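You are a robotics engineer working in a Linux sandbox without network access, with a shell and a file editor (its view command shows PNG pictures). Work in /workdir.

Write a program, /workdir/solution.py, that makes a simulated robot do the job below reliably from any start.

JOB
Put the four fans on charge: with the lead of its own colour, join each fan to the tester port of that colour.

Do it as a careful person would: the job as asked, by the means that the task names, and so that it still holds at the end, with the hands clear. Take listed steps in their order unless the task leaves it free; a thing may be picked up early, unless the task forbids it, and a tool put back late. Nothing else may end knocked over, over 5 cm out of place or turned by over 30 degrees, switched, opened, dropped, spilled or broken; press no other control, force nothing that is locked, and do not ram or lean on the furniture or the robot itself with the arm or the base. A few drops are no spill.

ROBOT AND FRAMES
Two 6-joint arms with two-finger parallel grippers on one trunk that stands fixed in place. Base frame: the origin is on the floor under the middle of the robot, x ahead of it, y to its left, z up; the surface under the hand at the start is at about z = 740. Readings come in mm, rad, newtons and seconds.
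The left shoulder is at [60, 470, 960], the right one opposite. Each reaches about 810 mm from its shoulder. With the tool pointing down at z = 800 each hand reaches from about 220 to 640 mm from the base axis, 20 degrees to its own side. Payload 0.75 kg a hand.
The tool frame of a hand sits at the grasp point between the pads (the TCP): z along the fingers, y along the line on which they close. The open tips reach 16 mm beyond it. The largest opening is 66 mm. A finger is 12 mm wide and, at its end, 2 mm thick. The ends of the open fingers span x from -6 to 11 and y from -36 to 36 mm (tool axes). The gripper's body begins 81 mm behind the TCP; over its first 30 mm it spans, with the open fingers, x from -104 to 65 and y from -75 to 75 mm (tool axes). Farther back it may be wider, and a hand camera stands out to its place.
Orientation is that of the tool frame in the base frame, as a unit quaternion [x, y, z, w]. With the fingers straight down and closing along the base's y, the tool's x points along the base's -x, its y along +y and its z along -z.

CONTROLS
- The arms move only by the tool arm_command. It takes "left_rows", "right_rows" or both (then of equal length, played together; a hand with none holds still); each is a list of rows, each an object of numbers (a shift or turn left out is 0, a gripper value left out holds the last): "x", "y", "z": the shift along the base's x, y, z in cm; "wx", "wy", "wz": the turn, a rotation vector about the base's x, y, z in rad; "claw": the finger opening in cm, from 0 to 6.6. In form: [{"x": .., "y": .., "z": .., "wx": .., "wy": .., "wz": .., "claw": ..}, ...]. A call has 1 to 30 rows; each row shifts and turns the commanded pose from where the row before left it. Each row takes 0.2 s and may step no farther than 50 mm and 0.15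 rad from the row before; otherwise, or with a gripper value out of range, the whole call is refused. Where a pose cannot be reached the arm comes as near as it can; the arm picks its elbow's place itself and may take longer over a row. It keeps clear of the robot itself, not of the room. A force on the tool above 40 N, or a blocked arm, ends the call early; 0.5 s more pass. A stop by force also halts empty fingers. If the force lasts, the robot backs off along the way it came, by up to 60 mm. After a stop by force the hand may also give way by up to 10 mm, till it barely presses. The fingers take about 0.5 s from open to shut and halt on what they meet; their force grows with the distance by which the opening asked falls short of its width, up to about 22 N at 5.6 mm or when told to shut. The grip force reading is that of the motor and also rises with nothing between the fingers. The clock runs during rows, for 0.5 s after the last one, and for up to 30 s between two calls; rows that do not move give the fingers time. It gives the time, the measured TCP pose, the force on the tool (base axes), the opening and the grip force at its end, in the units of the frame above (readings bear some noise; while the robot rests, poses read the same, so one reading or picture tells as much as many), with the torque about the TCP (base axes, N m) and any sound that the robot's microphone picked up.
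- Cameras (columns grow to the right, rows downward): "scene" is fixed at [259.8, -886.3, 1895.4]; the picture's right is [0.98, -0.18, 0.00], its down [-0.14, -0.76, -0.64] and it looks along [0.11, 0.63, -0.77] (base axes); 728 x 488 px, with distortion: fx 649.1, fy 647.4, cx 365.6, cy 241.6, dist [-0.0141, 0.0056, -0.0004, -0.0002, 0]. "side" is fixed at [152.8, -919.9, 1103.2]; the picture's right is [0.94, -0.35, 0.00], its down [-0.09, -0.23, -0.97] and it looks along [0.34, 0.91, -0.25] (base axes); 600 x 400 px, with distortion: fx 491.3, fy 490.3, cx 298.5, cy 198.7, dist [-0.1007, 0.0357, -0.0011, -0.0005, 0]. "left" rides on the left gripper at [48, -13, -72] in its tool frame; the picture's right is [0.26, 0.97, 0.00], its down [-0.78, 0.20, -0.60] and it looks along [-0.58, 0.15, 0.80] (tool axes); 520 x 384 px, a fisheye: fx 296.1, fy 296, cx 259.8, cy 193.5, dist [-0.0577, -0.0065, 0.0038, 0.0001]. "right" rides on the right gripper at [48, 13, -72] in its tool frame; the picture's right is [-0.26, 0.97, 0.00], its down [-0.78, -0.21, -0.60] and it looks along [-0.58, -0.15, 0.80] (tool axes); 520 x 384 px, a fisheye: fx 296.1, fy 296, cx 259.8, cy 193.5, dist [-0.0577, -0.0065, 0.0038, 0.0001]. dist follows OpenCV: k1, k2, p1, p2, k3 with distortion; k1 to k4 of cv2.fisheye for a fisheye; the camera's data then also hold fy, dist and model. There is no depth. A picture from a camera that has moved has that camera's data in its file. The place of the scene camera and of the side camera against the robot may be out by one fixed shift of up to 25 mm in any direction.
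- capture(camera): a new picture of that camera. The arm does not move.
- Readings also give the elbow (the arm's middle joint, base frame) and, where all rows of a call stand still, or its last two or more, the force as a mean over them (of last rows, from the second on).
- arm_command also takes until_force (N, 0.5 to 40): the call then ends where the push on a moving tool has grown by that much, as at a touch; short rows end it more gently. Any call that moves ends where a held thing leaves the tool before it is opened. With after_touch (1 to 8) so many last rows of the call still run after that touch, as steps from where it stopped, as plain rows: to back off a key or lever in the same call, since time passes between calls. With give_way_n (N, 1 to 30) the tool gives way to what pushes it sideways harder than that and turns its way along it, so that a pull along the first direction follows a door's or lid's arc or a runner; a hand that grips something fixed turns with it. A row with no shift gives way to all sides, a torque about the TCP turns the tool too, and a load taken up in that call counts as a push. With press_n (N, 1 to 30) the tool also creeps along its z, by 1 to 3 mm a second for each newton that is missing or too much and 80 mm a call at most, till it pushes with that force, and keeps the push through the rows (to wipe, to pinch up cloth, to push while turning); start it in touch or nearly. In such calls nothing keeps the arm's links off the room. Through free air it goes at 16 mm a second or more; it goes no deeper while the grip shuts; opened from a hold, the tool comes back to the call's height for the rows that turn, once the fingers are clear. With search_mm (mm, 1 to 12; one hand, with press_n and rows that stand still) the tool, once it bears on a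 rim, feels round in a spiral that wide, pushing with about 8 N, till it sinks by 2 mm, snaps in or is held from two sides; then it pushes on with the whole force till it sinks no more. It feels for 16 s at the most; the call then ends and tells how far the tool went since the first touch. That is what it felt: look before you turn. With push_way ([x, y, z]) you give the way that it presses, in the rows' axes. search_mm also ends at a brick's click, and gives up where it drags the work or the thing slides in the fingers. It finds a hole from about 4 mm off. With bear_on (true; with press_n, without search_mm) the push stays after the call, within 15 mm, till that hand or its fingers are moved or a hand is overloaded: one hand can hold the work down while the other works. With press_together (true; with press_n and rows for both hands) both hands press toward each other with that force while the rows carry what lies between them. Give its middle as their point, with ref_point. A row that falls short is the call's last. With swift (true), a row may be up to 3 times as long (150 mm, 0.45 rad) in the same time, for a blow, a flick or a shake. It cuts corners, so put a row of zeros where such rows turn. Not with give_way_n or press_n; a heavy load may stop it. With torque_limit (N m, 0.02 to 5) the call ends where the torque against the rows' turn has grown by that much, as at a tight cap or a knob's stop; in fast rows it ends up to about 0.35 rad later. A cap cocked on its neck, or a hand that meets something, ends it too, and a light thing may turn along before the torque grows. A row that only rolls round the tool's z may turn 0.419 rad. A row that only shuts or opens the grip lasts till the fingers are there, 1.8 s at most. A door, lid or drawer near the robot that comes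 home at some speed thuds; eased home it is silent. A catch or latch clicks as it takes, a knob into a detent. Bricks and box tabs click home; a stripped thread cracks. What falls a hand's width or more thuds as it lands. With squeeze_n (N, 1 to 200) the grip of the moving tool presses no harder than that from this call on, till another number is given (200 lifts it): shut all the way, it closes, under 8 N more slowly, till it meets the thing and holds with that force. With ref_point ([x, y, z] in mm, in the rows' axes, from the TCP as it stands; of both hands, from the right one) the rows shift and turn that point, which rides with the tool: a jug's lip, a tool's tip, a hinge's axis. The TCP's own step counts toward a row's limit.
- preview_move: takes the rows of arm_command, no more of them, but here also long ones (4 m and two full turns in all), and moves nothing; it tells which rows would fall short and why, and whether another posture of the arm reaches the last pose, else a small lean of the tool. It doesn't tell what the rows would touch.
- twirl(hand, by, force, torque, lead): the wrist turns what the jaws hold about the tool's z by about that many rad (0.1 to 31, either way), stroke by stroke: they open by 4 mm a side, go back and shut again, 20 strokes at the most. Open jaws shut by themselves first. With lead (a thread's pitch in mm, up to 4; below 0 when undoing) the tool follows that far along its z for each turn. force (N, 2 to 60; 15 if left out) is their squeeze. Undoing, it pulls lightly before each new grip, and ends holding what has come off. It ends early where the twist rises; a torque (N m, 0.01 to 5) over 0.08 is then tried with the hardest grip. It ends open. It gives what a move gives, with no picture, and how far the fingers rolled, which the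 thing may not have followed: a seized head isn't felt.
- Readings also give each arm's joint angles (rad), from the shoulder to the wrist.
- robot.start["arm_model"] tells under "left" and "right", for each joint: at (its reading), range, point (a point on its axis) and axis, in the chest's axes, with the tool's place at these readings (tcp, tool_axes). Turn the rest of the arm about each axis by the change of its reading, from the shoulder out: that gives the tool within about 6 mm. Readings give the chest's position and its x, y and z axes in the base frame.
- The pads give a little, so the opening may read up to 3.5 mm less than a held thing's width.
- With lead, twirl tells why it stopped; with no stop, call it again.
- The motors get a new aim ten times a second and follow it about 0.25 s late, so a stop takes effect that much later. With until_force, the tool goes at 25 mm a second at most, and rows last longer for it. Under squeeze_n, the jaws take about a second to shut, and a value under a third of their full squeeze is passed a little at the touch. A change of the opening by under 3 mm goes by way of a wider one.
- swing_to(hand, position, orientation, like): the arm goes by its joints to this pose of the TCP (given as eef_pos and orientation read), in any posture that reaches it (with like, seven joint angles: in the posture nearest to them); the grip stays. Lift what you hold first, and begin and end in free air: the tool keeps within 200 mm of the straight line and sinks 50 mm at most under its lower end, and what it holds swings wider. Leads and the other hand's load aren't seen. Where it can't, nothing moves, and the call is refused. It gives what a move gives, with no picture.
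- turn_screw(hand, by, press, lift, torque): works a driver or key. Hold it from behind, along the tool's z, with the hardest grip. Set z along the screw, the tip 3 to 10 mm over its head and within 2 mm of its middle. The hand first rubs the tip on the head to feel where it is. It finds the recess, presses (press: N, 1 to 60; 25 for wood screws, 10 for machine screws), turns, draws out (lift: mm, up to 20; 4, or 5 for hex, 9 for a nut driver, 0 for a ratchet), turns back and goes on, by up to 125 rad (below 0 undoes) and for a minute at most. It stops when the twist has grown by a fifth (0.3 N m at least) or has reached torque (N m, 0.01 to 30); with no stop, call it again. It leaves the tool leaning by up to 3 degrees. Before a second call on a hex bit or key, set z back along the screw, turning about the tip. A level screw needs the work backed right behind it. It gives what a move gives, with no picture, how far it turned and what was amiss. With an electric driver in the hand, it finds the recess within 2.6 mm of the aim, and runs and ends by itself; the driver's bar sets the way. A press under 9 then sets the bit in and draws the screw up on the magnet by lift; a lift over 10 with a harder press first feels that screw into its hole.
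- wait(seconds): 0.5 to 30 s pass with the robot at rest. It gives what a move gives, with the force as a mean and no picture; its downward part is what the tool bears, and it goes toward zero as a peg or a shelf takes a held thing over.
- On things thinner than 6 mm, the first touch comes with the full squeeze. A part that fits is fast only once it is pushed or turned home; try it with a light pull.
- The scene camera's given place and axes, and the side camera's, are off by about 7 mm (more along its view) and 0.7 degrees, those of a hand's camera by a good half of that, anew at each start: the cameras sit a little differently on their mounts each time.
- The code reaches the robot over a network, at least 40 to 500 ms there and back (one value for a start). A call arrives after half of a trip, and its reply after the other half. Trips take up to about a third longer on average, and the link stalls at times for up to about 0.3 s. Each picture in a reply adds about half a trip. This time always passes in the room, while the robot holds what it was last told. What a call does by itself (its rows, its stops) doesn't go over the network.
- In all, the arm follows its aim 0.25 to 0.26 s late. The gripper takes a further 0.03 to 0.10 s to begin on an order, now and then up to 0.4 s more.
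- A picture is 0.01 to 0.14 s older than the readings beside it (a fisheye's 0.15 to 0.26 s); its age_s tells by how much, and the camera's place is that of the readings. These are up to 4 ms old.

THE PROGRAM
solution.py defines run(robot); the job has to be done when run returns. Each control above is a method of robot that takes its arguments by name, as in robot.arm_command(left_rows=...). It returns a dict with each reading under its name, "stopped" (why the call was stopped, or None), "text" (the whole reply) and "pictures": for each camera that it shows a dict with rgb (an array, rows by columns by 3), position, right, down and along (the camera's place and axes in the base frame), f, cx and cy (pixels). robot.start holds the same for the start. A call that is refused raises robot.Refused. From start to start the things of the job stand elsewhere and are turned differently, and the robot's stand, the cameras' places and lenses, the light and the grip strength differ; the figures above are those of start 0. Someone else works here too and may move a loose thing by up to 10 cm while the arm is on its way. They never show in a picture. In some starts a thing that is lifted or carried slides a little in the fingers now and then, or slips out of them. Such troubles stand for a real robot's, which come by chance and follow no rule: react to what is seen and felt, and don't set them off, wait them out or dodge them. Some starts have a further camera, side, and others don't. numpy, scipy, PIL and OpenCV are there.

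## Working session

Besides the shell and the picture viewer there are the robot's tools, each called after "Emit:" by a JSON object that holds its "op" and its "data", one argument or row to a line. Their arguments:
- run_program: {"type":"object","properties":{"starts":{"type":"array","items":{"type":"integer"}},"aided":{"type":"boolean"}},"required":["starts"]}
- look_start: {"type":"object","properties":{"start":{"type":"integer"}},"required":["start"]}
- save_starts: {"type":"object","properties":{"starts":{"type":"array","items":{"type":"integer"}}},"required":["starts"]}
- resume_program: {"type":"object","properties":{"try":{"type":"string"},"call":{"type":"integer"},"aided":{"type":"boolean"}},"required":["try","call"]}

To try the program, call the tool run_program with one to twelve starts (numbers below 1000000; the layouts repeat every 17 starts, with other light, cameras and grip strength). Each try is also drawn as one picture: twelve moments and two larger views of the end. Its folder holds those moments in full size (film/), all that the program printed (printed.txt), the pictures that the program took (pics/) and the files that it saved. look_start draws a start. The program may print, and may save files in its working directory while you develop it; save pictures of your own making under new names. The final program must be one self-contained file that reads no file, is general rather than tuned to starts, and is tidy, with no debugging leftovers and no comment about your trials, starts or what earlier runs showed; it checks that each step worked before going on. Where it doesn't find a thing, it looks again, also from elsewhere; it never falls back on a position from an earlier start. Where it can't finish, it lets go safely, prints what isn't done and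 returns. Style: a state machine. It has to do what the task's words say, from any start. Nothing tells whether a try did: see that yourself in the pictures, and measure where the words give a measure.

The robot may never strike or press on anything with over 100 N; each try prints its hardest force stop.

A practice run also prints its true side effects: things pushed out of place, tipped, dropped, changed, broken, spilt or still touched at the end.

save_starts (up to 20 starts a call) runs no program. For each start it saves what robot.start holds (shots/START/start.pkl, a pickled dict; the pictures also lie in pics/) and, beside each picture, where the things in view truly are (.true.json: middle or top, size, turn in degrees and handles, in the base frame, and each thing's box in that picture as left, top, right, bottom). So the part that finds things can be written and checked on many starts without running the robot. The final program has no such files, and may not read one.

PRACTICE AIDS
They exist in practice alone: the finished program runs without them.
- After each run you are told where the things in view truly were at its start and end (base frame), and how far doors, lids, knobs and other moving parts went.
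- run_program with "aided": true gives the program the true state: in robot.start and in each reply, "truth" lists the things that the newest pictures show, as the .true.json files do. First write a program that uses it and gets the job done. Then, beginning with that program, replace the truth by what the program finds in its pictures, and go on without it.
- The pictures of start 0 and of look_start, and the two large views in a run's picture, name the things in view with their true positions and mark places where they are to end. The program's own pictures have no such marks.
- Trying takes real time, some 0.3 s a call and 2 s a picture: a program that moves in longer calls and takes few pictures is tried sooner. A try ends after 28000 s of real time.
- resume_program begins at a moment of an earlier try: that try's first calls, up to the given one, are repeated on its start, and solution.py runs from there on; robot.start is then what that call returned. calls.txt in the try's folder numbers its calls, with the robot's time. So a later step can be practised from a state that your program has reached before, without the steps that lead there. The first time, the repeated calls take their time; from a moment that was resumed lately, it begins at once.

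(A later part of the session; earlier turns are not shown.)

Emit:
{"op": "run_program", "data": {
  "starts": [188,190,193,194,198,205,207,210,211,215]
}}

```text
start 188: the program ran to its end; ended at 557 s after 452 calls; force stops 0; side effects: none; picture: runs/059_start188/film.png
truly, at the start (base frame, mm): purple lead middle [278.0, 438.0, 742.0]; purple wide plug middle [398.0, 459.0, 744.0], turned -92.0 degrees; purple narrow plug middle [395.0, 411.0, 744.0], turned -92.0 degrees; green lead middle [601.0, 107.0, 743.0]; green wide plug middle [608.0, 231.0, 744.0], turned -47.0 degrees; green narrow plug middle [632.0, 193.0, 744.0], turned -52.0 degrees; yellow lead middle [266.0, -92.0, 741.0]; yellow wide plug middle [387.0, -107.0, 744.0], turned -109.0 degrees; yellow narrow plug middle [370.0, -152.0, 744.0], turned -109.0 degrees; blue lead middle [455.0, -390.0, 742.0]; blue wide plug middle [551.0, -314.0, 744.0], turned -63.0 degrees; blue narrow plug middle [571.0, -357.0, 744.0], turned -63.0 degrees; hand fan middle [555.0, -109.0, 898.0], turned -90.0 degrees; hand fan middle [555.0, 103.0, 898.0], turned -90.0 degrees; hand fan middle [555.0, -3.0, 898.0], turned -90.0 degrees; hand fan middle [555.0, 209.0, 898.0], turned -90.0 degrees
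truly, at the end (base frame, mm): purple lead middle [402.0, 185.0, 795.0]; purple wide plug middle [447.0, 92.0, 770.0], turned -90.0 degrees; purple narrow plug middle [512.0, 209.0, 871.0], turned -90.0 degrees; green lead middle [419.0, 107.0, 791.0]; green wide plug middle [448.0, 175.0, 771.0], turned 90.0 degrees; green narrow plug middle [512.0, 103.0, 871.0], turned -90.0 degrees; yellow lead middle [391.0, -21.0, 786.0]; yellow wide plug middle [448.0, -75.0, 771.0], turned -90.0 degrees; yellow narrow plug middle [512.0, -3.0, 870.0], turned -90.0 degrees; blue lead middle [383.0, -82.0, 788.0]; blue wide plug middle [447.0, 8.0, 770.0], turned -90.0 degrees; blue narrow plug middle [511.0, -108.0, 869.0], turned -91.0 degrees; hand fan middle [555.0, 209.0, 898.0], turned -90.0 degrees

start 190: the program ran to its end; ended at 815 s after 620 calls; force stops 0; side effects: none; picture: runs/059_start190/film.png
truly, at the start (base frame, mm): purple lead middle [402.0, 535.0, 742.0]; purple wide plug middle [516.0, 491.0, 744.0], turned -122.0 degrees; purple narrow plug middle [489.0, 451.0, 744.0], turned -122.0 degrees; green lead middle [565.0, 321.0, 743.0]; green wide plug middle [631.0, 259.0, 744.0], turned -114.0 degrees; green narrow plug middle [611.0, 216.0, 744.0], turned -114.0 degrees; yellow lead middle [382.0, -181.0, 742.0]; yellow wide plug middle [502.0, -198.0, 744.0], turned -103.0 degrees; yellow narrow plug middle [493.0, -212.0, 744.0], turned -102.0 degrees; blue lead middle [454.0, -292.0, 742.0]; blue wide plug middle [564.0, -344.0, 744.0], turned -125.0 degrees; blue narrow plug middle [535.0, -381.0, 744.0], turned -128.0 degrees; hand fan middle [555.0, 209.0, 898.0], turned -90.0 degrees; hand fan middle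 [555.0, -109.0, 898.0], turned -90.0 degrees; hand fan middle [555.0, -3.0, 898.0], turned -90.0 degrees; hand fan middle [555.0, 103.0, 898.0], turned -90.0 degrees
truly, at the end (base frame, mm): purple lead middle [407.0, 194.0, 782.0]; purple wide plug middle [447.0, 92.0, 770.0], turned -90.0 degrees; purple narrow plug middle [511.0, 209.0, 870.0], turned 90.0 degrees; green lead middle [413.0, 190.0, 802.0]; green wide plug middle [448.0, 175.0, 771.0], turned -90.0 degrees; green narrow plug middle [511.0, 103.0, 870.0], turned -90.0 degrees; yellow lead middle [379.0, -9.0, 809.0]; yellow wide plug middle [446.0, -75.0, 771.0], turned -91.0 degrees; yellow narrow plug middle [512.0, -3.0, 871.0], turned -90.0 degrees; blue lead middle [385.0, -88.0, 790.0]; blue wide plug middle [448.0, 8.0, 771.0], turned -90.0 degrees; blue narrow plug middle [511.0, -109.0, 870.0], turned -90.0 degrees; hand fan middle [555.0, 209.0, 898.0], turned -90.0 degrees

start 193: the program ran to its end; ended at 820 s after 611 calls; force stops 0; side effects: none; picture: runs/059_start193/film.png
truly, at the start (base frame, mm): purple lead middle [404.0, 399.0, 742.0]; purple wide plug middle [511.0, 414.0, 744.0], turned -72.0 degrees; purple narrow plug middle [525.0, 368.0, 744.0], turned -72.0 degrees; green lead middle [296.0, 319.0, 742.0]; green wide plug middle [407.0, 370.0, 744.0], turned -77.0 degrees; green narrow plug middle [417.0, 323.0, 744.0], turned -77.0 degrees; yellow lead middle [272.0, -277.0, 742.0]; yellow wide plug middle [370.0, -205.0, 744.0], turned -64.0 degrees; yellow narrow plug middle [389.0, -249.0, 744.0], turned -65.0 degrees; blue lead middle [334.0, -341.0, 742.0]; blue wide plug middle [453.0, -317.0, 744.0], turned -90.0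 degrees; blue narrow plug middle [452.0, -365.0, 744.0], turned -90.0 degrees; hand fan middle [455.0, -109.0, 898.0], turned -90.0 degrees; hand fan middle [455.0, -3.0, 898.0], turned -90.0 degrees; hand fan middle [455.0, 209.0, 898.0], turned -90.0 degrees; hand fan middle [455.0, 103.0, 898.0], turned -90.0 degrees
truly, at the end (base frame, mm): purple lead middle [328.0, 204.0, 805.0]; purple wide plug middle [347.0, 92.0, 771.0], turned -90.0 degrees; purple narrow plug middle [411.0, 209.0, 870.0], turned 90.0 degrees; green lead middle [344.0, 184.0, 800.0]; green wide plug middle [347.0, 175.0, 771.0], turned -89.0 degrees; green narrow plug middle [412.0, 103.0, 870.0], turned -91.0 degrees; yellow lead middle [278.0, -13.0, 808.0]; yellow wide plug middle [347.0, -75.0, 771.0], turned -90.0 degrees; yellow narrow plug middle [412.0, -3.0, 870.0], turned -90.0 degrees; blue lead middle [285.0, -87.0, 791.0]; blue wide plug middle [348.0, 8.0, 771.0], turned -90.0 degrees; blue narrow plug middle [411.0, -109.0, 871.0], turned -90.0 degrees; hand fan middle [455.0, 209.0, 898.0], turned -90.0 degrees

start 194: the program ran to its end; ended at 930 s after 574 calls; force stops 0; side effects: none; picture: runs/059_start194/film.png
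truly, at the start (base frame, mm): purple lead middle [338.0, 607.0, 742.0]; purple wide plug middle [450.0, 560.0, 744.0], turned -124.0 degrees; purple narrow plug middle [422.0, 521.0, 744.0], turned -124.0 degrees; green lead middle [419.0, 478.0, 742.0]; green wide plug middle [540.0, 504.0, 744.0], turned -94.0 degrees; green narrow plug middle [535.0, 456.0, 744.0], turned -94.0 degrees; yellow lead middle [279.0, -175.0, 743.0]; yellow wide plug middle [371.0, -95.0, 744.0], turned -60.0 degrees; yellow narrow plug middle [394.0, -137.0, 745.0], turned -60.0 degrees; blue lead middle [417.0, -150.0, 742.0]; blue wide plug middle [538.0, -137.0, 744.0], turned -95.0 degrees; blue narrow plug middle [533.0, -185.0, 744.0], turned -95.0 degrees; hand fan middle [505.0, -9.0, 898.0], turned -90.0 degrees; hand fan middle [505.0, 97.0, 898.0], turned -90.0 degrees; hand fan middle [505.0, 309.0, 898.0], turned -90.0 degrees; hand fan middle [505.0, 203.0, 898.0], turned -90.0 degrees
truly, at the end (base frame, mm): purple lead middle [362.0, 289.0, 786.0]; purple wide plug middle [398.0, 192.0, 771.0], turned -90.0 degrees; purple narrow plug middle [461.0, 309.0, 871.0], turned -90.0 degrees; green lead middle [383.0, 260.0, 800.0]; green wide plug middle [398.0, 275.0, 771.0], turned -90.0 degrees; green narrow plug middle [461.0, 203.0, 872.0], turned -89.0 degrees; yellow lead middle [356.0, 10.0, 810.0]; yellow wide plug middle [397.0, 25.0, 771.0], turned -90.0 degrees; yellow narrow plug middle [461.0, 97.0, 871.0], turned -89.0 degrees; blue lead middle [367.0, 16.0, 812.0]; blue wide plug middle [398.0, 108.0, 771.0], turned -90.0 degrees; blue narrow plug middle [461.0, -9.0, 872.0], turned 90.0 degrees; hand fan middle [505.0, 309.0, 898.0], turned -90.0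 degrees; hand fan middle [505.0, 203.0, 898.0], turned -90.0 degrees

start 198: the program ran to its end; ended at 757 s after 462 calls; force stops 0; side effects: none; picture: runs/059_start198/film.png
truly, at the start (base frame, mm): purple lead middle [402.0, 540.0, 742.0]; purple wide plug middle [522.0, 521.0, 744.0], turned -110.0 degrees; purple narrow plug middle [504.0, 476.0, 744.0], turned -110.0 degrees; green lead middle [279.0, 266.0, 742.0]; green wide plug middle [400.0, 282.0, 744.0], turned -94.0 degrees; green narrow plug middle [395.0, 234.0, 744.0], turned -94.0 degrees; yellow lead middle [284.0, -131.0, 742.0]; yellow wide plug middle [390.0, -70.0, 744.0], turned -72.0 degrees; yellow narrow plug middle [404.0, -116.0, 744.0], turned -72.0 degrees; blue lead middle [448.0, -269.0, 742.0]; blue wide plug middle [558.0, -217.0, 744.0], turned -76.0 degrees; blue narrow plug middle [568.0, -264.0, 744.0], turned -76.0 degrees; hand fan middle [555.0, 259.0, 898.0], turned -90.0 degrees; hand fan middle [555.0, 153.0, 898.0], turned -90.0 degrees; hand fan middle [555.0, -59.0, 898.0], turned -90.0 degrees; hand fan middle [555.0, 47.0, 898.0], turned -90.0 degrees
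truly, at the end (base frame, mm): purple lead middle [394.0, 243.0, 798.0]; purple wide plug middle [447.0, 142.0, 771.0], turned -90.0 degrees; purple narrow plug middle [511.0, 259.0, 871.0], turned 91.0 degrees; green lead middle [396.0, 160.0, 806.0]; green wide plug middle [447.0, 225.0, 771.0], turned -90.0 degrees; green narrow plug middle [512.0, 153.0, 871.0], turned 90.0 degrees; yellow lead middle [388.0, 29.0, 793.0]; yellow wide plug middle [447.0, -25.0, 771.0], turned -91.0 degrees; yellow narrow plug middle [512.0, 47.0, 871.0], turned -90.0 degrees; blue lead middle [378.0, -29.0, 800.0]; blue wide plug middle [447.0, 58.0, 771.0], turned -90.0 degrees; blue narrow plug middle [512.0, -59.0, 871.0], turned -90.0 degrees; hand fan middle [555.0, 259.0, 898.0], turned -90.0 degrees

start 205: the program ran to its end; ended at 591 s after 455 calls; force stops 0; side effects: none; picture: runs/059_start205/film.png
truly, at the start (base frame, mm): purple lead middle [278.0, 438.0, 742.0]; purple wide plug middle [398.0, 459.0, 744.0], turned -92.0 degrees; purple narrow plug middle [395.0, 411.0, 744.0], turned -92.0 degrees; green lead middle [601.0, 107.0, 743.0]; green wide plug middle [608.0, 231.0, 744.0], turned -47.0 degrees; green narrow plug middle [632.0, 193.0, 744.0], turned -52.0 degrees; yellow lead middle [266.0, -92.0, 741.0]; yellow wide plug middle [387.0, -107.0, 744.0], turned -109.0 degrees; yellow narrow plug middle [370.0, -152.0, 744.0], turned -109.0 degrees; blue lead middle [455.0, -390.0, 742.0]; blue wide plug middle [551.0, -314.0, 744.0], turned -63.0 degrees; blue narrow plug middle [571.0, -357.0, 744.0], turned -63.0 degrees; hand fan middle [555.0, 103.0, 898.0], turned -90.0 degrees; hand fan middle [555.0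, 209.0, 898.0], turned -90.0 degrees; hand fan middle [555.0, -3.0, 898.0], turned -90.0 degrees; hand fan middle [555.0, -109.0, 898.0], turned -90.0 degrees
truly, at the end (base frame, mm): purple lead middle [404.0, 186.0, 792.0]; purple wide plug middle [448.0, 92.0, 771.0], turned -90.0 degrees; purple narrow plug middle [511.0, 209.0, 870.0], turned -90.0 degrees; green lead middle [416.0, 122.0, 786.0]; green wide plug middle [448.0, 175.0, 771.0], turned 90.0 degrees; green narrow plug middle [511.0, 103.0, 871.0], turned 91.0 degrees; yellow lead middle [390.0, -21.0, 790.0]; yellow wide plug middle [447.0, -75.0, 771.0], turned -90.0 degrees; yellow narrow plug middle [512.0, -3.0, 871.0], turned -90.0 degrees; blue lead middle [380.0, -81.0, 795.0]; blue wide plug middle [448.0, 8.0, 771.0], turned -90.0 degrees; blue narrow plug middle [512.0, -109.0, 871.0], turned -90.0 degrees; hand fan middle [555.0, 209.0, 898.0], turned -90.0 degrees

start 207: the program ran to its end; ended at 728 s after 554 calls; force stops 0; side effects: none; picture: runs/059_start207/film.png
truly, at the start (base frame, mm): purple lead middle [402.0, 535.0, 742.0]; purple wide plug middle [515.0, 491.0, 744.0], turned -122.0 degrees; purple narrow plug middle [489.0, 451.0, 744.0], turned -122.0 degrees; green lead middle [564.0, 321.0, 743.0]; green wide plug middle [631.0, 260.0, 744.0], turned -114.0 degrees; green narrow plug middle [611.0, 216.0, 744.0], turned -114.0 degrees; yellow lead middle [382.0, -181.0, 742.0]; yellow wide plug middle [502.0, -198.0, 744.0], turned -103.0 degrees; yellow narrow plug middle [493.0, -212.0, 744.0], turned -102.0 degrees; blue lead middle [454.0, -292.0, 742.0]; blue wide plug middle [565.0, -343.0, 744.0], turned -125.0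 degrees; blue narrow plug middle [535.0, -381.0, 744.0], turned -128.0 degrees; hand fan middle [555.0, 209.0, 898.0], turned -90.0 degrees; hand fan middle [555.0, 103.0, 898.0], turned -90.0 degrees; hand fan middle [555.0, -3.0, 898.0], turned -90.0 degrees; hand fan middle [555.0, -109.0, 898.0], turned -90.0 degrees
truly, at the end (base frame, mm): purple lead middle [394.0, 184.0, 784.0]; purple wide plug middle [447.0, 92.0, 771.0], turned -90.0 degrees; purple narrow plug middle [511.0, 210.0, 871.0], turned 90.0 degrees; green lead middle [410.0, 172.0, 789.0]; green wide plug middle [447.0, 175.0, 771.0], turned 90.0 degrees; green narrow plug middle [511.0, 104.0, 871.0], turned 90.0 degrees; yellow lead middle [383.0, -5.0, 804.0]; yellow wide plug middle [448.0, -75.0, 771.0], turned -90.0 degrees; yellow narrow plug middle [512.0, -3.0, 871.0], turned -90.0 degrees; blue lead middle [386.0, -88.0, 788.0]; blue wide plug middle [447.0, 8.0, 771.0], turned -90.0 degrees; blue narrow plug middle [511.0, -109.0, 871.0], turned -89.0 degrees; hand fan middle [555.0, 209.0, 898.0], turned -90.0 degrees

start 210: the program ran to its end; ended at 874 s after 634 calls; force stops 0; side effects: none; picture: runs/059_start210/film.png
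truly, at the start (base frame, mm): purple lead middle [404.0, 399.0, 742.0]; purple wide plug middle [511.0, 414.0, 744.0], turned -72.0 degrees; purple narrow plug middle [525.0, 368.0, 744.0], turned -72.0 degrees; green lead middle [296.0, 319.0, 742.0]; green wide plug middle [407.0, 370.0, 744.0], turned -77.0 degrees; green narrow plug middle [417.0, 323.0, 744.0], turned -77.0 degrees; yellow lead middle [272.0, -277.0, 742.0]; yellow wide plug middle [370.0, -205.0, 744.0], turned -64.0 degrees; yellow narrow plug middle [389.0, -249.0, 744.0], turned -65.0 degrees; blue lead middle [334.0, -341.0, 742.0]; blue wide plug middle [453.0, -317.0, 744.0], turned -90.0 degrees; blue narrow plug middle [452.0, -365.0, 744.0], turned -90.0 degrees; hand fan middle [455.0, -109.0, 898.0], turned -90.0 degrees; hand fan middle [455.0, -3.0, 898.0], turned -90.0 degrees; hand fan middle [455.0, 103.0, 898.0], turned -90.0 degrees; hand fan middle [455.0, 209.0, 898.0], turned -90.0 degrees
truly, at the end (base frame, mm): purple lead middle [305.0, 195.0, 793.0]; purple wide plug middle [348.0, 92.0, 771.0], turned -90.0 degrees; purple narrow plug middle [411.0, 209.0, 870.0], turned -90.0 degrees; green lead middle [305.0, 179.0, 838.0]; green wide plug middle [347.0, 175.0, 771.0], turned -90.0 degrees; green narrow plug middle [411.0, 104.0, 871.0], turned -91.0 degrees; yellow lead middle [278.0, -14.0, 809.0]; yellow wide plug middle [347.0, -75.0, 771.0], turned -90.0 degrees; yellow narrow plug middle [412.0, -3.0, 871.0], turned -90.0 degrees; blue lead middle [284.0, -86.0, 791.0]; blue wide plug middle [348.0, 8.0, 771.0], turned -90.0 degrees; blue narrow plug middle [411.0, -109.0, 871.0], turned -90.0 degrees; hand fan middle [455.0, 209.0, 898.0], turned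 -90.0 degrees

start 211: the program ran to its end; ended at 848 s after 632 calls; force stops 0; side effects: none; picture: runs/059_start211/film.png
truly, at the start (base frame, mm): purple lead middle [338.0, 607.0, 742.0]; purple wide plug middle [450.0, 560.0, 744.0], turned -124.0 degrees; purple narrow plug middle [422.0, 521.0, 744.0], turned -124.0 degrees; green lead middle [419.0, 478.0, 742.0]; green wide plug middle [540.0, 504.0, 744.0], turned -94.0 degrees; green narrow plug middle [535.0, 456.0, 744.0], turned -94.0 degrees; yellow lead middle [279.0, -175.0, 743.0]; yellow wide plug middle [371.0, -95.0, 744.0], turned -60.0 degrees; yellow narrow plug middle [394.0, -137.0, 745.0], turned -60.0 degrees; blue lead middle [417.0, -150.0, 742.0]; blue wide plug middle [538.0, -137.0, 744.0], turned -95.0 degrees; blue narrow plug middle [533.0, -185.0, 744.0], turned -95.0 degrees; hand fan middle [505.0, -9.0, 898.0], turned -90.0 degrees; hand fan middle [505.0, 97.0, 898.0], turned -90.0 degrees; hand fan middle [505.0, 309.0, 898.0], turned -90.0 degrees; hand fan middle [505.0, 203.0, 898.0], turned -90.0 degrees
truly, at the end (base frame, mm): purple lead middle [361.0, 287.0, 785.0]; purple wide plug middle [397.0, 192.0, 771.0], turned -90.0 degrees; purple narrow plug middle [461.0, 309.0, 871.0], turned -90.0 degrees; green lead middle [384.0, 261.0, 801.0]; green wide plug middle [398.0, 275.0, 771.0], turned -90.0 degrees; green narrow plug middle [462.0, 203.0, 871.0], turned -90.0 degrees; yellow lead middle [337.0, 72.0, 793.0]; yellow wide plug middle [397.0, 25.0, 771.0], turned -90.0 degrees; yellow narrow plug middle [461.0, 96.0, 871.0], turned -89.0 degrees; blue lead middle [346.0, 45.0, 797.0]; blue wide plug middle [396.0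, 106.0, 771.0], turned -84.0 degrees; blue narrow plug middle [461.0, -9.0, 871.0], turned 90.0 degrees; hand fan middle [505.0, 309.0, 898.0], turned -90.0 degrees; hand fan middle [505.0, 203.0, 898.0], turned -90.0 degrees

start 215: the program ran to its end; ended at 651 s after 478 calls; force stops 0; side effects: none; picture: runs/059_start215/film.png
truly, at the start (base frame, mm): purple lead middle [402.0, 539.0, 742.0]; purple wide plug middle [522.0, 521.0, 744.0], turned -110.0 degrees; purple narrow plug middle [505.0, 476.0, 744.0], turned -110.0 degrees; green lead middle [279.0, 266.0, 742.0]; green wide plug middle [400.0, 281.0, 744.0], turned -94.0 degrees; green narrow plug middle [395.0, 234.0, 744.0], turned -94.0 degrees; yellow lead middle [284.0, -131.0, 742.0]; yellow wide plug middle [390.0, -71.0, 744.0], turned -72.0 degrees; yellow narrow plug middle [404.0, -117.0, 744.0], turned -72.0 degrees; blue lead middle [448.0, -269.0, 742.0]; blue wide plug middle [557.0, -217.0, 744.0], turned -76.0 degrees; blue narrow plug middle [568.0, -264.0, 744.0], turned -76.0 degrees; hand fan middle [555.0, -59.0, 898.0], turned -90.0 degrees; hand fan middle [555.0, 47.0, 898.0], turned -90.0 degrees; hand fan middle [555.0, 259.0, 898.0], turned -90.0 degrees; hand fan middle [555.0, 153.0, 898.0], turned -90.0 degrees
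truly, at the end (base frame, mm): purple lead middle [395.0, 243.0, 794.0]; purple wide plug middle [447.0, 142.0, 771.0], turned -90.0 degrees; purple narrow plug middle [511.0, 259.0, 870.0], turned 90.0 degrees; green lead middle [397.0, 162.0, 805.0]; green wide plug middle [448.0, 225.0, 771.0], turned -90.0 degrees; green narrow plug middle [511.0, 153.0, 871.0], turned 90.0 degrees; yellow lead middle [400.0, 39.0, 784.0]; yellow wide plug middle [447.0, -25.0, 771.0], turned -91.0 degrees; yellow narrow plug middle [511.0, 47.0, 871.0], turned -90.0 degrees; blue lead middle [386.0, -35.0, 787.0]; blue wide plug middle [447.0, 58.0, 771.0], turned -90.0 degrees; blue narrow plug middle [512.0, -59.0, 870.0], turned -90.0 degrees; hand fan middle [555.0, 259.0, 898.0], turned -90.0 degrees
```

```bash
cd /workdir && cat runs/059_start211/printed.txt; ls runs/059_start211 runs/059_start211/film; ls runs/059_start211/pics | tail -30; tail -40 runs/059_start211/calls.txt | cut -c1-220; for d in runs/059_*; do echo == $d; grep -ci -E "slip|left the tool|thud" $d/calls.txt; cat $d/printed.txt | tail -3; done
```

```text
runs/059_start211:
calls.txt
film
film.png
pics
printed.txt
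solution.py

runs/059_start211/film:
00_0s.png
01_39s.png
02_63s.png
03_104s.png
04_140s.png
05_197s.png
06_251s.png
07_352s.png
08_453s.png
09_631s.png
10_739s.png
11_848s.png
558_right.json
558_right.png
562_right.json
562_right.png
583_left.json
583_left.png
588_left.json
588_left.png
596_left.json
596_left.png
600_left.json
600_left.png
615_left.json
615_left.png
622_left.json
622_left.png
639_left.json
639_left.png
642_left.json
642_left.png
647_left.json
647_left.png
656_left.json
656_left.png
660_left.json
660_left.png
676_left.json
676_left.png
679_left.json
679_left.png
593 803.1 s preview_move
594 804.8 s arm_command
595 806.0 s arm_command
596 807.2 s arm_command
597 807.2 s capture
598 808.4 s arm_command
599 809.8 s arm_command
600 810.6 s arm_command
601 810.6 s preview_move
602 812.0 s arm_command
603 814.8 s preview_move
604 820.3 s arm_command
605 820.4 s capture
606 820.5 s preview_move
607 823.5 s arm_command
608 824.9 s arm_command
609 825.0 s capture
610 826.0 s arm_command
611 827.0 s arm_command
612 828.0 s arm_command
613 829.3 s arm_command
614 830.5 s arm_command
615 831.7 s arm_command
616 833.0 s arm_command
617 834.3 s arm_command
618 835.5 s arm_command
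619 835.6 s preview_move
620 836.7 s arm_command
621 836.8 s preview_move
622 837.8 s arm_command
623 837.9 s preview_move
624 839.7 s arm_command
625 839.7 s capture
626 840.0 s preview_move
627 842.1 s arm_command
628 842.2 s capture
629 842.4 s preview_move
630 846.5 s arm_command
631 846.7 s preview_move
632 848.2 s arm_command
== runs/059_start188
0
== runs/059_start190
0
== runs/059_start193
0
== runs/059_start194
0
== runs/059_start198
0
== runs/059_start205
0
== runs/059_start207
0
== runs/059_start210
0
== runs/059_start211
0
== runs/059_start215
0
```

View /workdir/runs/059_start211/film.png

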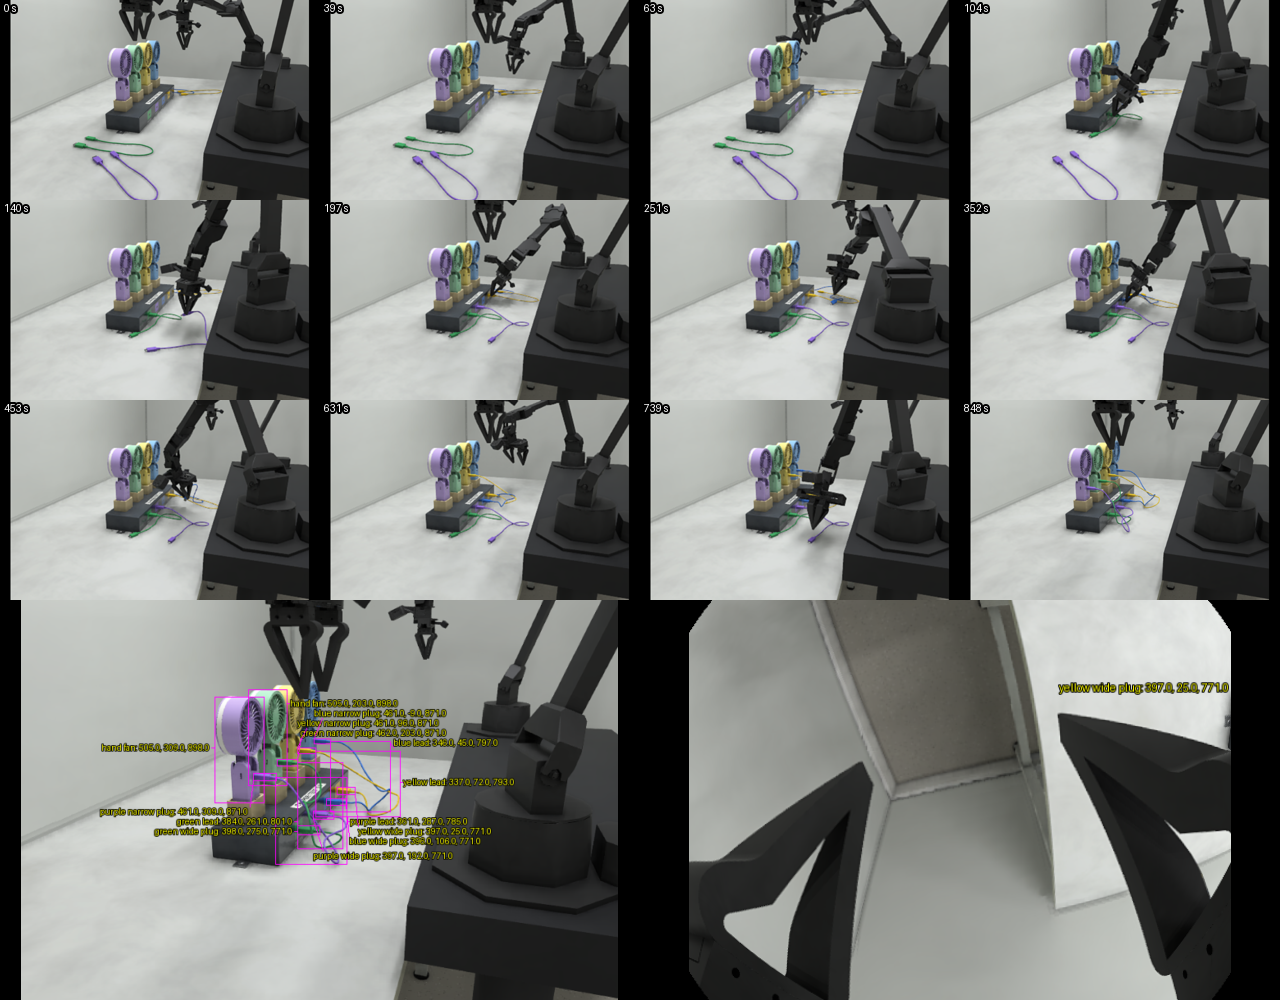

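```bash
cd /workdir; ls src; wc -l src/*.py; ls runs/059_start211/pics | grep png | tr '\n' ' '
```

```text
a_base.py
b_view.py
c_models.py
d_arm.py
e_plan.py
f_find.py
g_skills.py
h_hands.py
i_job.py
   128 src/a_base.py
   182 src/b_view.py
   202 src/c_models.py
   326 src/d_arm.py
   195 src/e_plan.py
   296 src/f_find.py
   135 src/g_skills.py
   424 src/h_hands.py
   269 src/i_job.py
  2157 total
000_left.png 000_right.png 000_scene.png 000_side.png 007_left.png 009_left.png 013_left.png 016_left.png 020_left.png 023_left.png 028_right.png 030_right.png 034_right.png 037_right.png 040_right.png 047_left.png 050_left.png 054_left.png 061_right.png 064_right.png 071_left.png 076_left.png 088_left.png 093_left.png 114_left.png 120_left.png 132_left.png 137_left.png 157_right.png 162_right.png 171_right.png 176_right.png 195_right.png 201_right.png 222_left.png 226_left.png 234_left.png 253_left.png 258_left.png 260_left.png 267_right.png 269_right.png 276_left.png 278_left.png 285_left.png 294_left.png 298_left.png 318_left.png 331_left.png 335_left.png 337_left.png 343_right.png 345_right.png 352_left.png 360_left.png 369_left.png 373_left.png 392_left.png 397_right.png 402_left.png 405_left.png 411_right.png 416_left.png 422_left.png 431_left.png 439_left.png 447_left.png 451_left.png 471_right.png 473_right.png 477_right.png 480_right.png 484_right.png 486_right.png 498_right.png 502_right.png 513_right.png 516_right.png 522_right.png 540_right.png 543_right.png 549_right.png 558_right.png 562_right.png 583_left.png 588_left.png 596_left.png 600_left.png 615_left.png 622_left.png 639_left.png 642_left.png 647_left.png 656_left.png 660_left.png 676_left.png 679_left.png 
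```

```bash
cd /workdir && cat src/i_job.py
```

```text
# ---------------------------------------------------------------- the state machine

MOST_SETBACKS = 16
SETBACKS_TO_RESTART, MOST_RESTARTS = 8, 3
NOSE_OFFSETS = [(0, 0, 0), (0, 0, 0), (0, 0, 1.3), (0, 0, -1.3)]
HAND_ROLLS = (0.0, 0.3, -0.3, 0.5, -0.5, 0.7, -0.7)


def likeliest_roll(plug, feels):
    """The roll of the hand that is likeliest to take a plug by its sides, given what earlier rolls felt; or None."""
    rolls = np.radians(np.arange(-88, 90, 4))

    def apart(roll):
        return np.abs(wrap(2 * (rolls - roll))) / 2

    belief = 0.03 + np.exp(-0.5 * (apart(tilt_of(plug)[1]) / 0.15) ** 2) + 0.5 * np.exp(-0.5 * (rolls / 0.1) ** 2)
    for roll, (least, most) in feels:
        belief *= (least <= apart(roll)) & (apart(roll) <= most)
    chances = {roll: belief @ (apart(roll) < BY_ITS_SIDES[1]) for roll in HAND_ROLLS}
    best = max(chances, key=chances.get)
    return best if chances[best] > 0.1 * belief.sum() and len(feels) < 3 else None


class Job(Worker):
    """Each state is a method that does one step, checks it and gives the next state."""

    def __init__(self, robot):
        super().__init__(robot)
        self.order = [(colour, kind) for kind in PLUGS for colour in HUES]
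        self.setbacks, self.misses, self.restarts = Counter(), Counter(), Counter()
        self.feels = defaultdict(list)
        self.key = self.plug = self.grip = self.purpose = self.roll = None
        self.inspected, self.askew = False, []

    def setback(self, weight, state=None):
        """Count a setback against the plug in hand, and go on with a state or choose afresh."""
        self.setbacks[self.key] += weight
        return state or self.choose

    def start_afresh(self, key):
        """A plug has been moved, so the grips that failed on it may be tried again."""
        self.misses[key], self.feels[key] = 0, []
        for arm in self.arms.values():
            arm.dead_ends.clear()

    def prepare(self):
        for arm in self.arms.values():
            self.clear_start(arm)
        for arm in self.arms.values():
            if not any(self.calibrate(arm) for _ in range(2)):
                print("The %s hand's camera did not find the tester." % arm.side)
                return self.finish
            self.park(arm)
        if set(self.fan_colours) != set(HUES):
            print("The colours of the fans did not show.")
            return self.finish
        return self.survey

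    def survey(self):
        """Find the leads. The wide plugs go first, inner leads before outer; then the narrow ones, topmost first."""
        self.map = TableMap(self.room)
        self.search(self.order, 12)
        ys = {plug.colour: plug.pose[1, 3] for plug in self.map.plugs}
        colours = sorted(HUES, key=lambda colour: (ys.get(colour, 0) < 0, abs(ys.get(colour, np.inf))))
        self.order = [(colour, "wide") for colour in colours] + [(colour, "narrow") for colour in colours[::-1]]
        return self.choose

    def plugs_left(self):
        return [key for key in self.order if key not in self.room.seated and self.setbacks[key] < MOST_SETBACKS]

    def lying_in_front(self):
        """The narrow plugs that lie where leads will arch over them."""
        plugs = filter(None, (self.sighting(*key) for key in self.plugs_left() if key[1] == "narrow"))
        return [plug[:2] for plug in plugs if under_arches(plug.pose[:3, 3])]

    def choose(self):
        """Decide which plug is next. One that is lost is sought while few leads arch over the ports."""
        left = self.plugs_left()
        if any("pop" in arm.heard for arm in self.arms.values()) or not (left or self.inspected):
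            return self.inspect
        if not left:
            return self.finish
        self.inspected = False
        stuck = [key for key in left if self.setbacks[key] >= SETBACKS_TO_RESTART]
        if (self.key in stuck and self.restarts[self.key] < MOST_RESTARTS
                and (self.key[0], OTHER_END[self.key[1]]) in self.room.seated):
            return self.restart
        if all(kind == "narrow" for _, kind in left):
            self.search(left, 5)
        in_front = self.lying_in_front()
        lost = [key for key in left if key[1] == "narrow" and not self.sighting(*key)]
        self.key = min(left, key=lambda key: (key[1] == "narrow", key in stuck, key not in lost, key not in in_front))
        return self.find

    def find(self):
        """Look for the plug, and for the other end of its lead, by which it can be drawn out if it is hidden."""
        colour, kind = self.key
        ends = [(colour, end) for end in (kind, OTHER_END[kind]) if (colour, end) not in self.room.seated]
        self.search(ends[:1], 14)
        self.search(ends[1:], 3)
        self.plug = next(filter(None, (self.sighting(*end) for end in ends)), None)
        return self.approach if self.plug else self.setback(4)

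    def plan(self):
        """Choose a purpose and a grip: plug it in; after a miss, lay it elsewhere; else drag it into the open."""
        plug, key = self.plug, self.plug[:2]
        opening = PLUGS[plug.kind].width + 12 + 6 * abs(tilt_of(plug)[1])
        if self.misses[key] < 2 and not self.map.hems_in(plug, opening):
            in_front = self.lying_in_front()
            must_wait = key != self.key or key in in_front and len(in_front) > 1 and self.setbacks[key] < 2
            self.roll = likeliest_roll(plug, self.feels[key])
            self.purpose, self.grip = self.deliver, None
            if not must_wait and self.roll is not None and self.misses[key] < 1:
                self.grip = self.plugging_grip(plug, self.roll)
            if not self.grip or self.map.hems_in(plug, self.grip.opening):
                self.purpose, self.grip = self.relocate, self.any_grip(plug, opening)
            if self.grip:
                return
        self.purpose, self.grip = self.free, self.pressing_grip(plug)

    def approach(self):
        """Hover over the plug, look at it closely and plan anew. Someone may have moved it meanwhile."""
        expected = self.plug
        if self.setbacks[self.key] >= MOST_SETBACKS:
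            return self.choose
        self.plan()
        first = self.grip
        if first is None:
            self.misses[expected[:2]] = 0
            self.plug = self.sighting(expected.colour, OTHER_END[expected.kind])
            if self.plug and expected[:2] == self.key:
                return self.approach
            self.map.forget(lambda plug: plug.colour == expected.colour)
            return self.setback(4)
        if not self.hover(first, CRUISE_HEIGHT):
            return self.setback(1)
        self.plug = self.look_closely(first.arm, expected)
        if not self.plug:
            return self.setback(0.5)
        self.plan()
        if not (self.grip and self.grip.arm is first.arm and gap_between(self.grip.pose, first.pose) < 25):
            self.misses[expected[:2]] += 0.4
            return self.setback(0.5, self.approach)
        swing = np.linalg.norm(step_to(self.grip.pose, first.pose)[3:])
        if swing > 0.3 and not self.hover(self.grip, 0):
            return self.setback(1)
        return self.free if self.purpose == self.free else self.pick

    def free(self):
        self.start_afresh(self.plug[:2])
        return self.setback(0.5 if self.drag(self.grip, self.plug) else 2)

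    def pick(self):
        """Take the plug. To be plugged in, it has to be held by its sides; if it is not, another roll is tried."""
        arm, key = self.grip.arm, self.plug[:2]
        plug = self.straddle(self.grip, self.plug)
        feel = plug and self.pinch(arm, plug)
        if not feel:
            self.let_go(arm, self.grip.opening)
            self.map.forget(lambda other: other.colour == self.plug.colour)
            self.misses[key] += 1
            return self.setback(1)
        self.plug = plug
        if self.purpose == self.deliver and feel != BY_ITS_SIDES:
            self.let_go(arm, self.grip.opening)
            self.feels[key].append((self.roll, feel))
            return self.setback(0.2, self.approach)
        self.start_afresh(key)
        self.lift(arm, plug)
        if self.still_holds(arm) and self.other_end_is_shut_in(plug):
            self.draw_out(arm)
        return self.purpose if self.still_holds(arm) else self.setback(0.5)

    def other_end_is_shut_in(self, plug):
        """Whether the loose other end of a plug's lead cannot be taken where it lies once the ports are filled."""
        if self.room.anchor_of(plug):
            return False
        end = self.sighting(plug.colour, OTHER_END[plug.kind])
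        return not end or before_ports(end.pose[:3, 3]) or not (self.plugging_grip(end) or self.any_grip(end, 26))

    def relocate(self):
        """Lay the plug flat where it can be taken afresh, or else where it was."""
        arm = self.grip.arm
        if self.still_holds(arm) and not self.holds_by_sides(arm):
            self.wring(arm, self.plug)
        for pose in (self.handy_place(arm, self.plug), self.grip.pose, self.grip.pose) if self.still_holds(arm) else ():
            if pose is not None and self.still_holds(arm):
                self.lay_down(arm, pose)
        if self.still_holds(arm):
            self.let_go(arm, LAYING_OPENING)
        return self.setback(0.5)

    def deliver(self):
        arm = self.grip.arm
        arrived = self.bring_to_socket(arm)
        if not self.still_holds(arm):
            return self.setback(0.5)
        return self.insert if arrived else self.setback(1, self.relocate)

    def insert(self):
        arm = self.grip.arm
        for offset in NOSE_OFFSETS:
            view = arm.look()
            self.track(arm, view)
            if not self.holds_well(arm, view):
                break
            mouth = self.line_up(arm, offset)
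            if mouth is not None and self.push_home(arm, mouth):
                self.leave_in_socket(arm)
                return self.choose
            if self.still_holds(arm):
                self.back_off(arm)
            if not self.still_holds(arm):
                return self.setback(0.5)
        return self.setback(1, self.relocate)

    def unplug(self, plug):
        """Take a plug out of its socket and make it the one in hand. Tells whether that worked."""
        arm = next(iter(self.arms_for(*plug[:2])), None)
        if not (arm and self.take_from_socket(arm, plug)):
            return False
        self.key = plug[:2]
        self.plug = plug._replace(pose=shifted(footprint(plug.pose), (-80, arm.sign * 200, 0)))
        self.grip = Grip(arm, hand_at(shifted(self.plug.pose, 5 * Z), plug.kind), LAYING_OPENING, 0)
        return True

    def restart(self):
        """A plug that cannot be had is drawn into the open by the other end of its lead, which then goes back in."""
        stuck = self.key
        self.restarts[stuck] += 1
        if not self.unplug(self.room.seated[stuck[0], OTHER_END[stuck[1]]]):
            return self.choose
        self.start_afresh(stuck)
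        self.setbacks[stuck] = 0
        self.draw_out(self.grip.arm)
        return self.deliver if self.still_holds(self.grip.arm) else self.setback(0.5)

    def inspect(self):
        """See that each plug still sits in its socket. One that has come out or sits askew is done again."""
        for arm in self.arms.values():
            arm.heard.clear()
        gone, askew = self.faulty_sockets()
        for key in gone:
            self.map.hints[key] = self.room.seated.pop(key).pose[:3, 3] * (0, 1, 0) - 50 * X
            self.setbacks[key] += 1
        self.inspected = True
        self.askew = [plug for plug in askew if self.restarts[plug[:2]] < MOST_RESTARTS]
        return self.straighten if self.askew else self.choose

    def straighten(self):
        plug = self.askew[0]
        self.restarts[plug[:2]] += 1
        self.inspected = False
        return self.deliver if self.unplug(plug) else self.choose

    def finish(self):
        for arm in self.arms.values():
            if self.room:
                self.park(arm, REST_ASIDE)
        for colour, kind in self.order:
            if not self.room or (colour, kind) not in self.room.seated:
                print("Not done: the %s plug of the %s lead is not in its socket." % (kind, colour))
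        return None


def run(robot):
    state = Job(robot).prepare
    while state:
        state = state()
```

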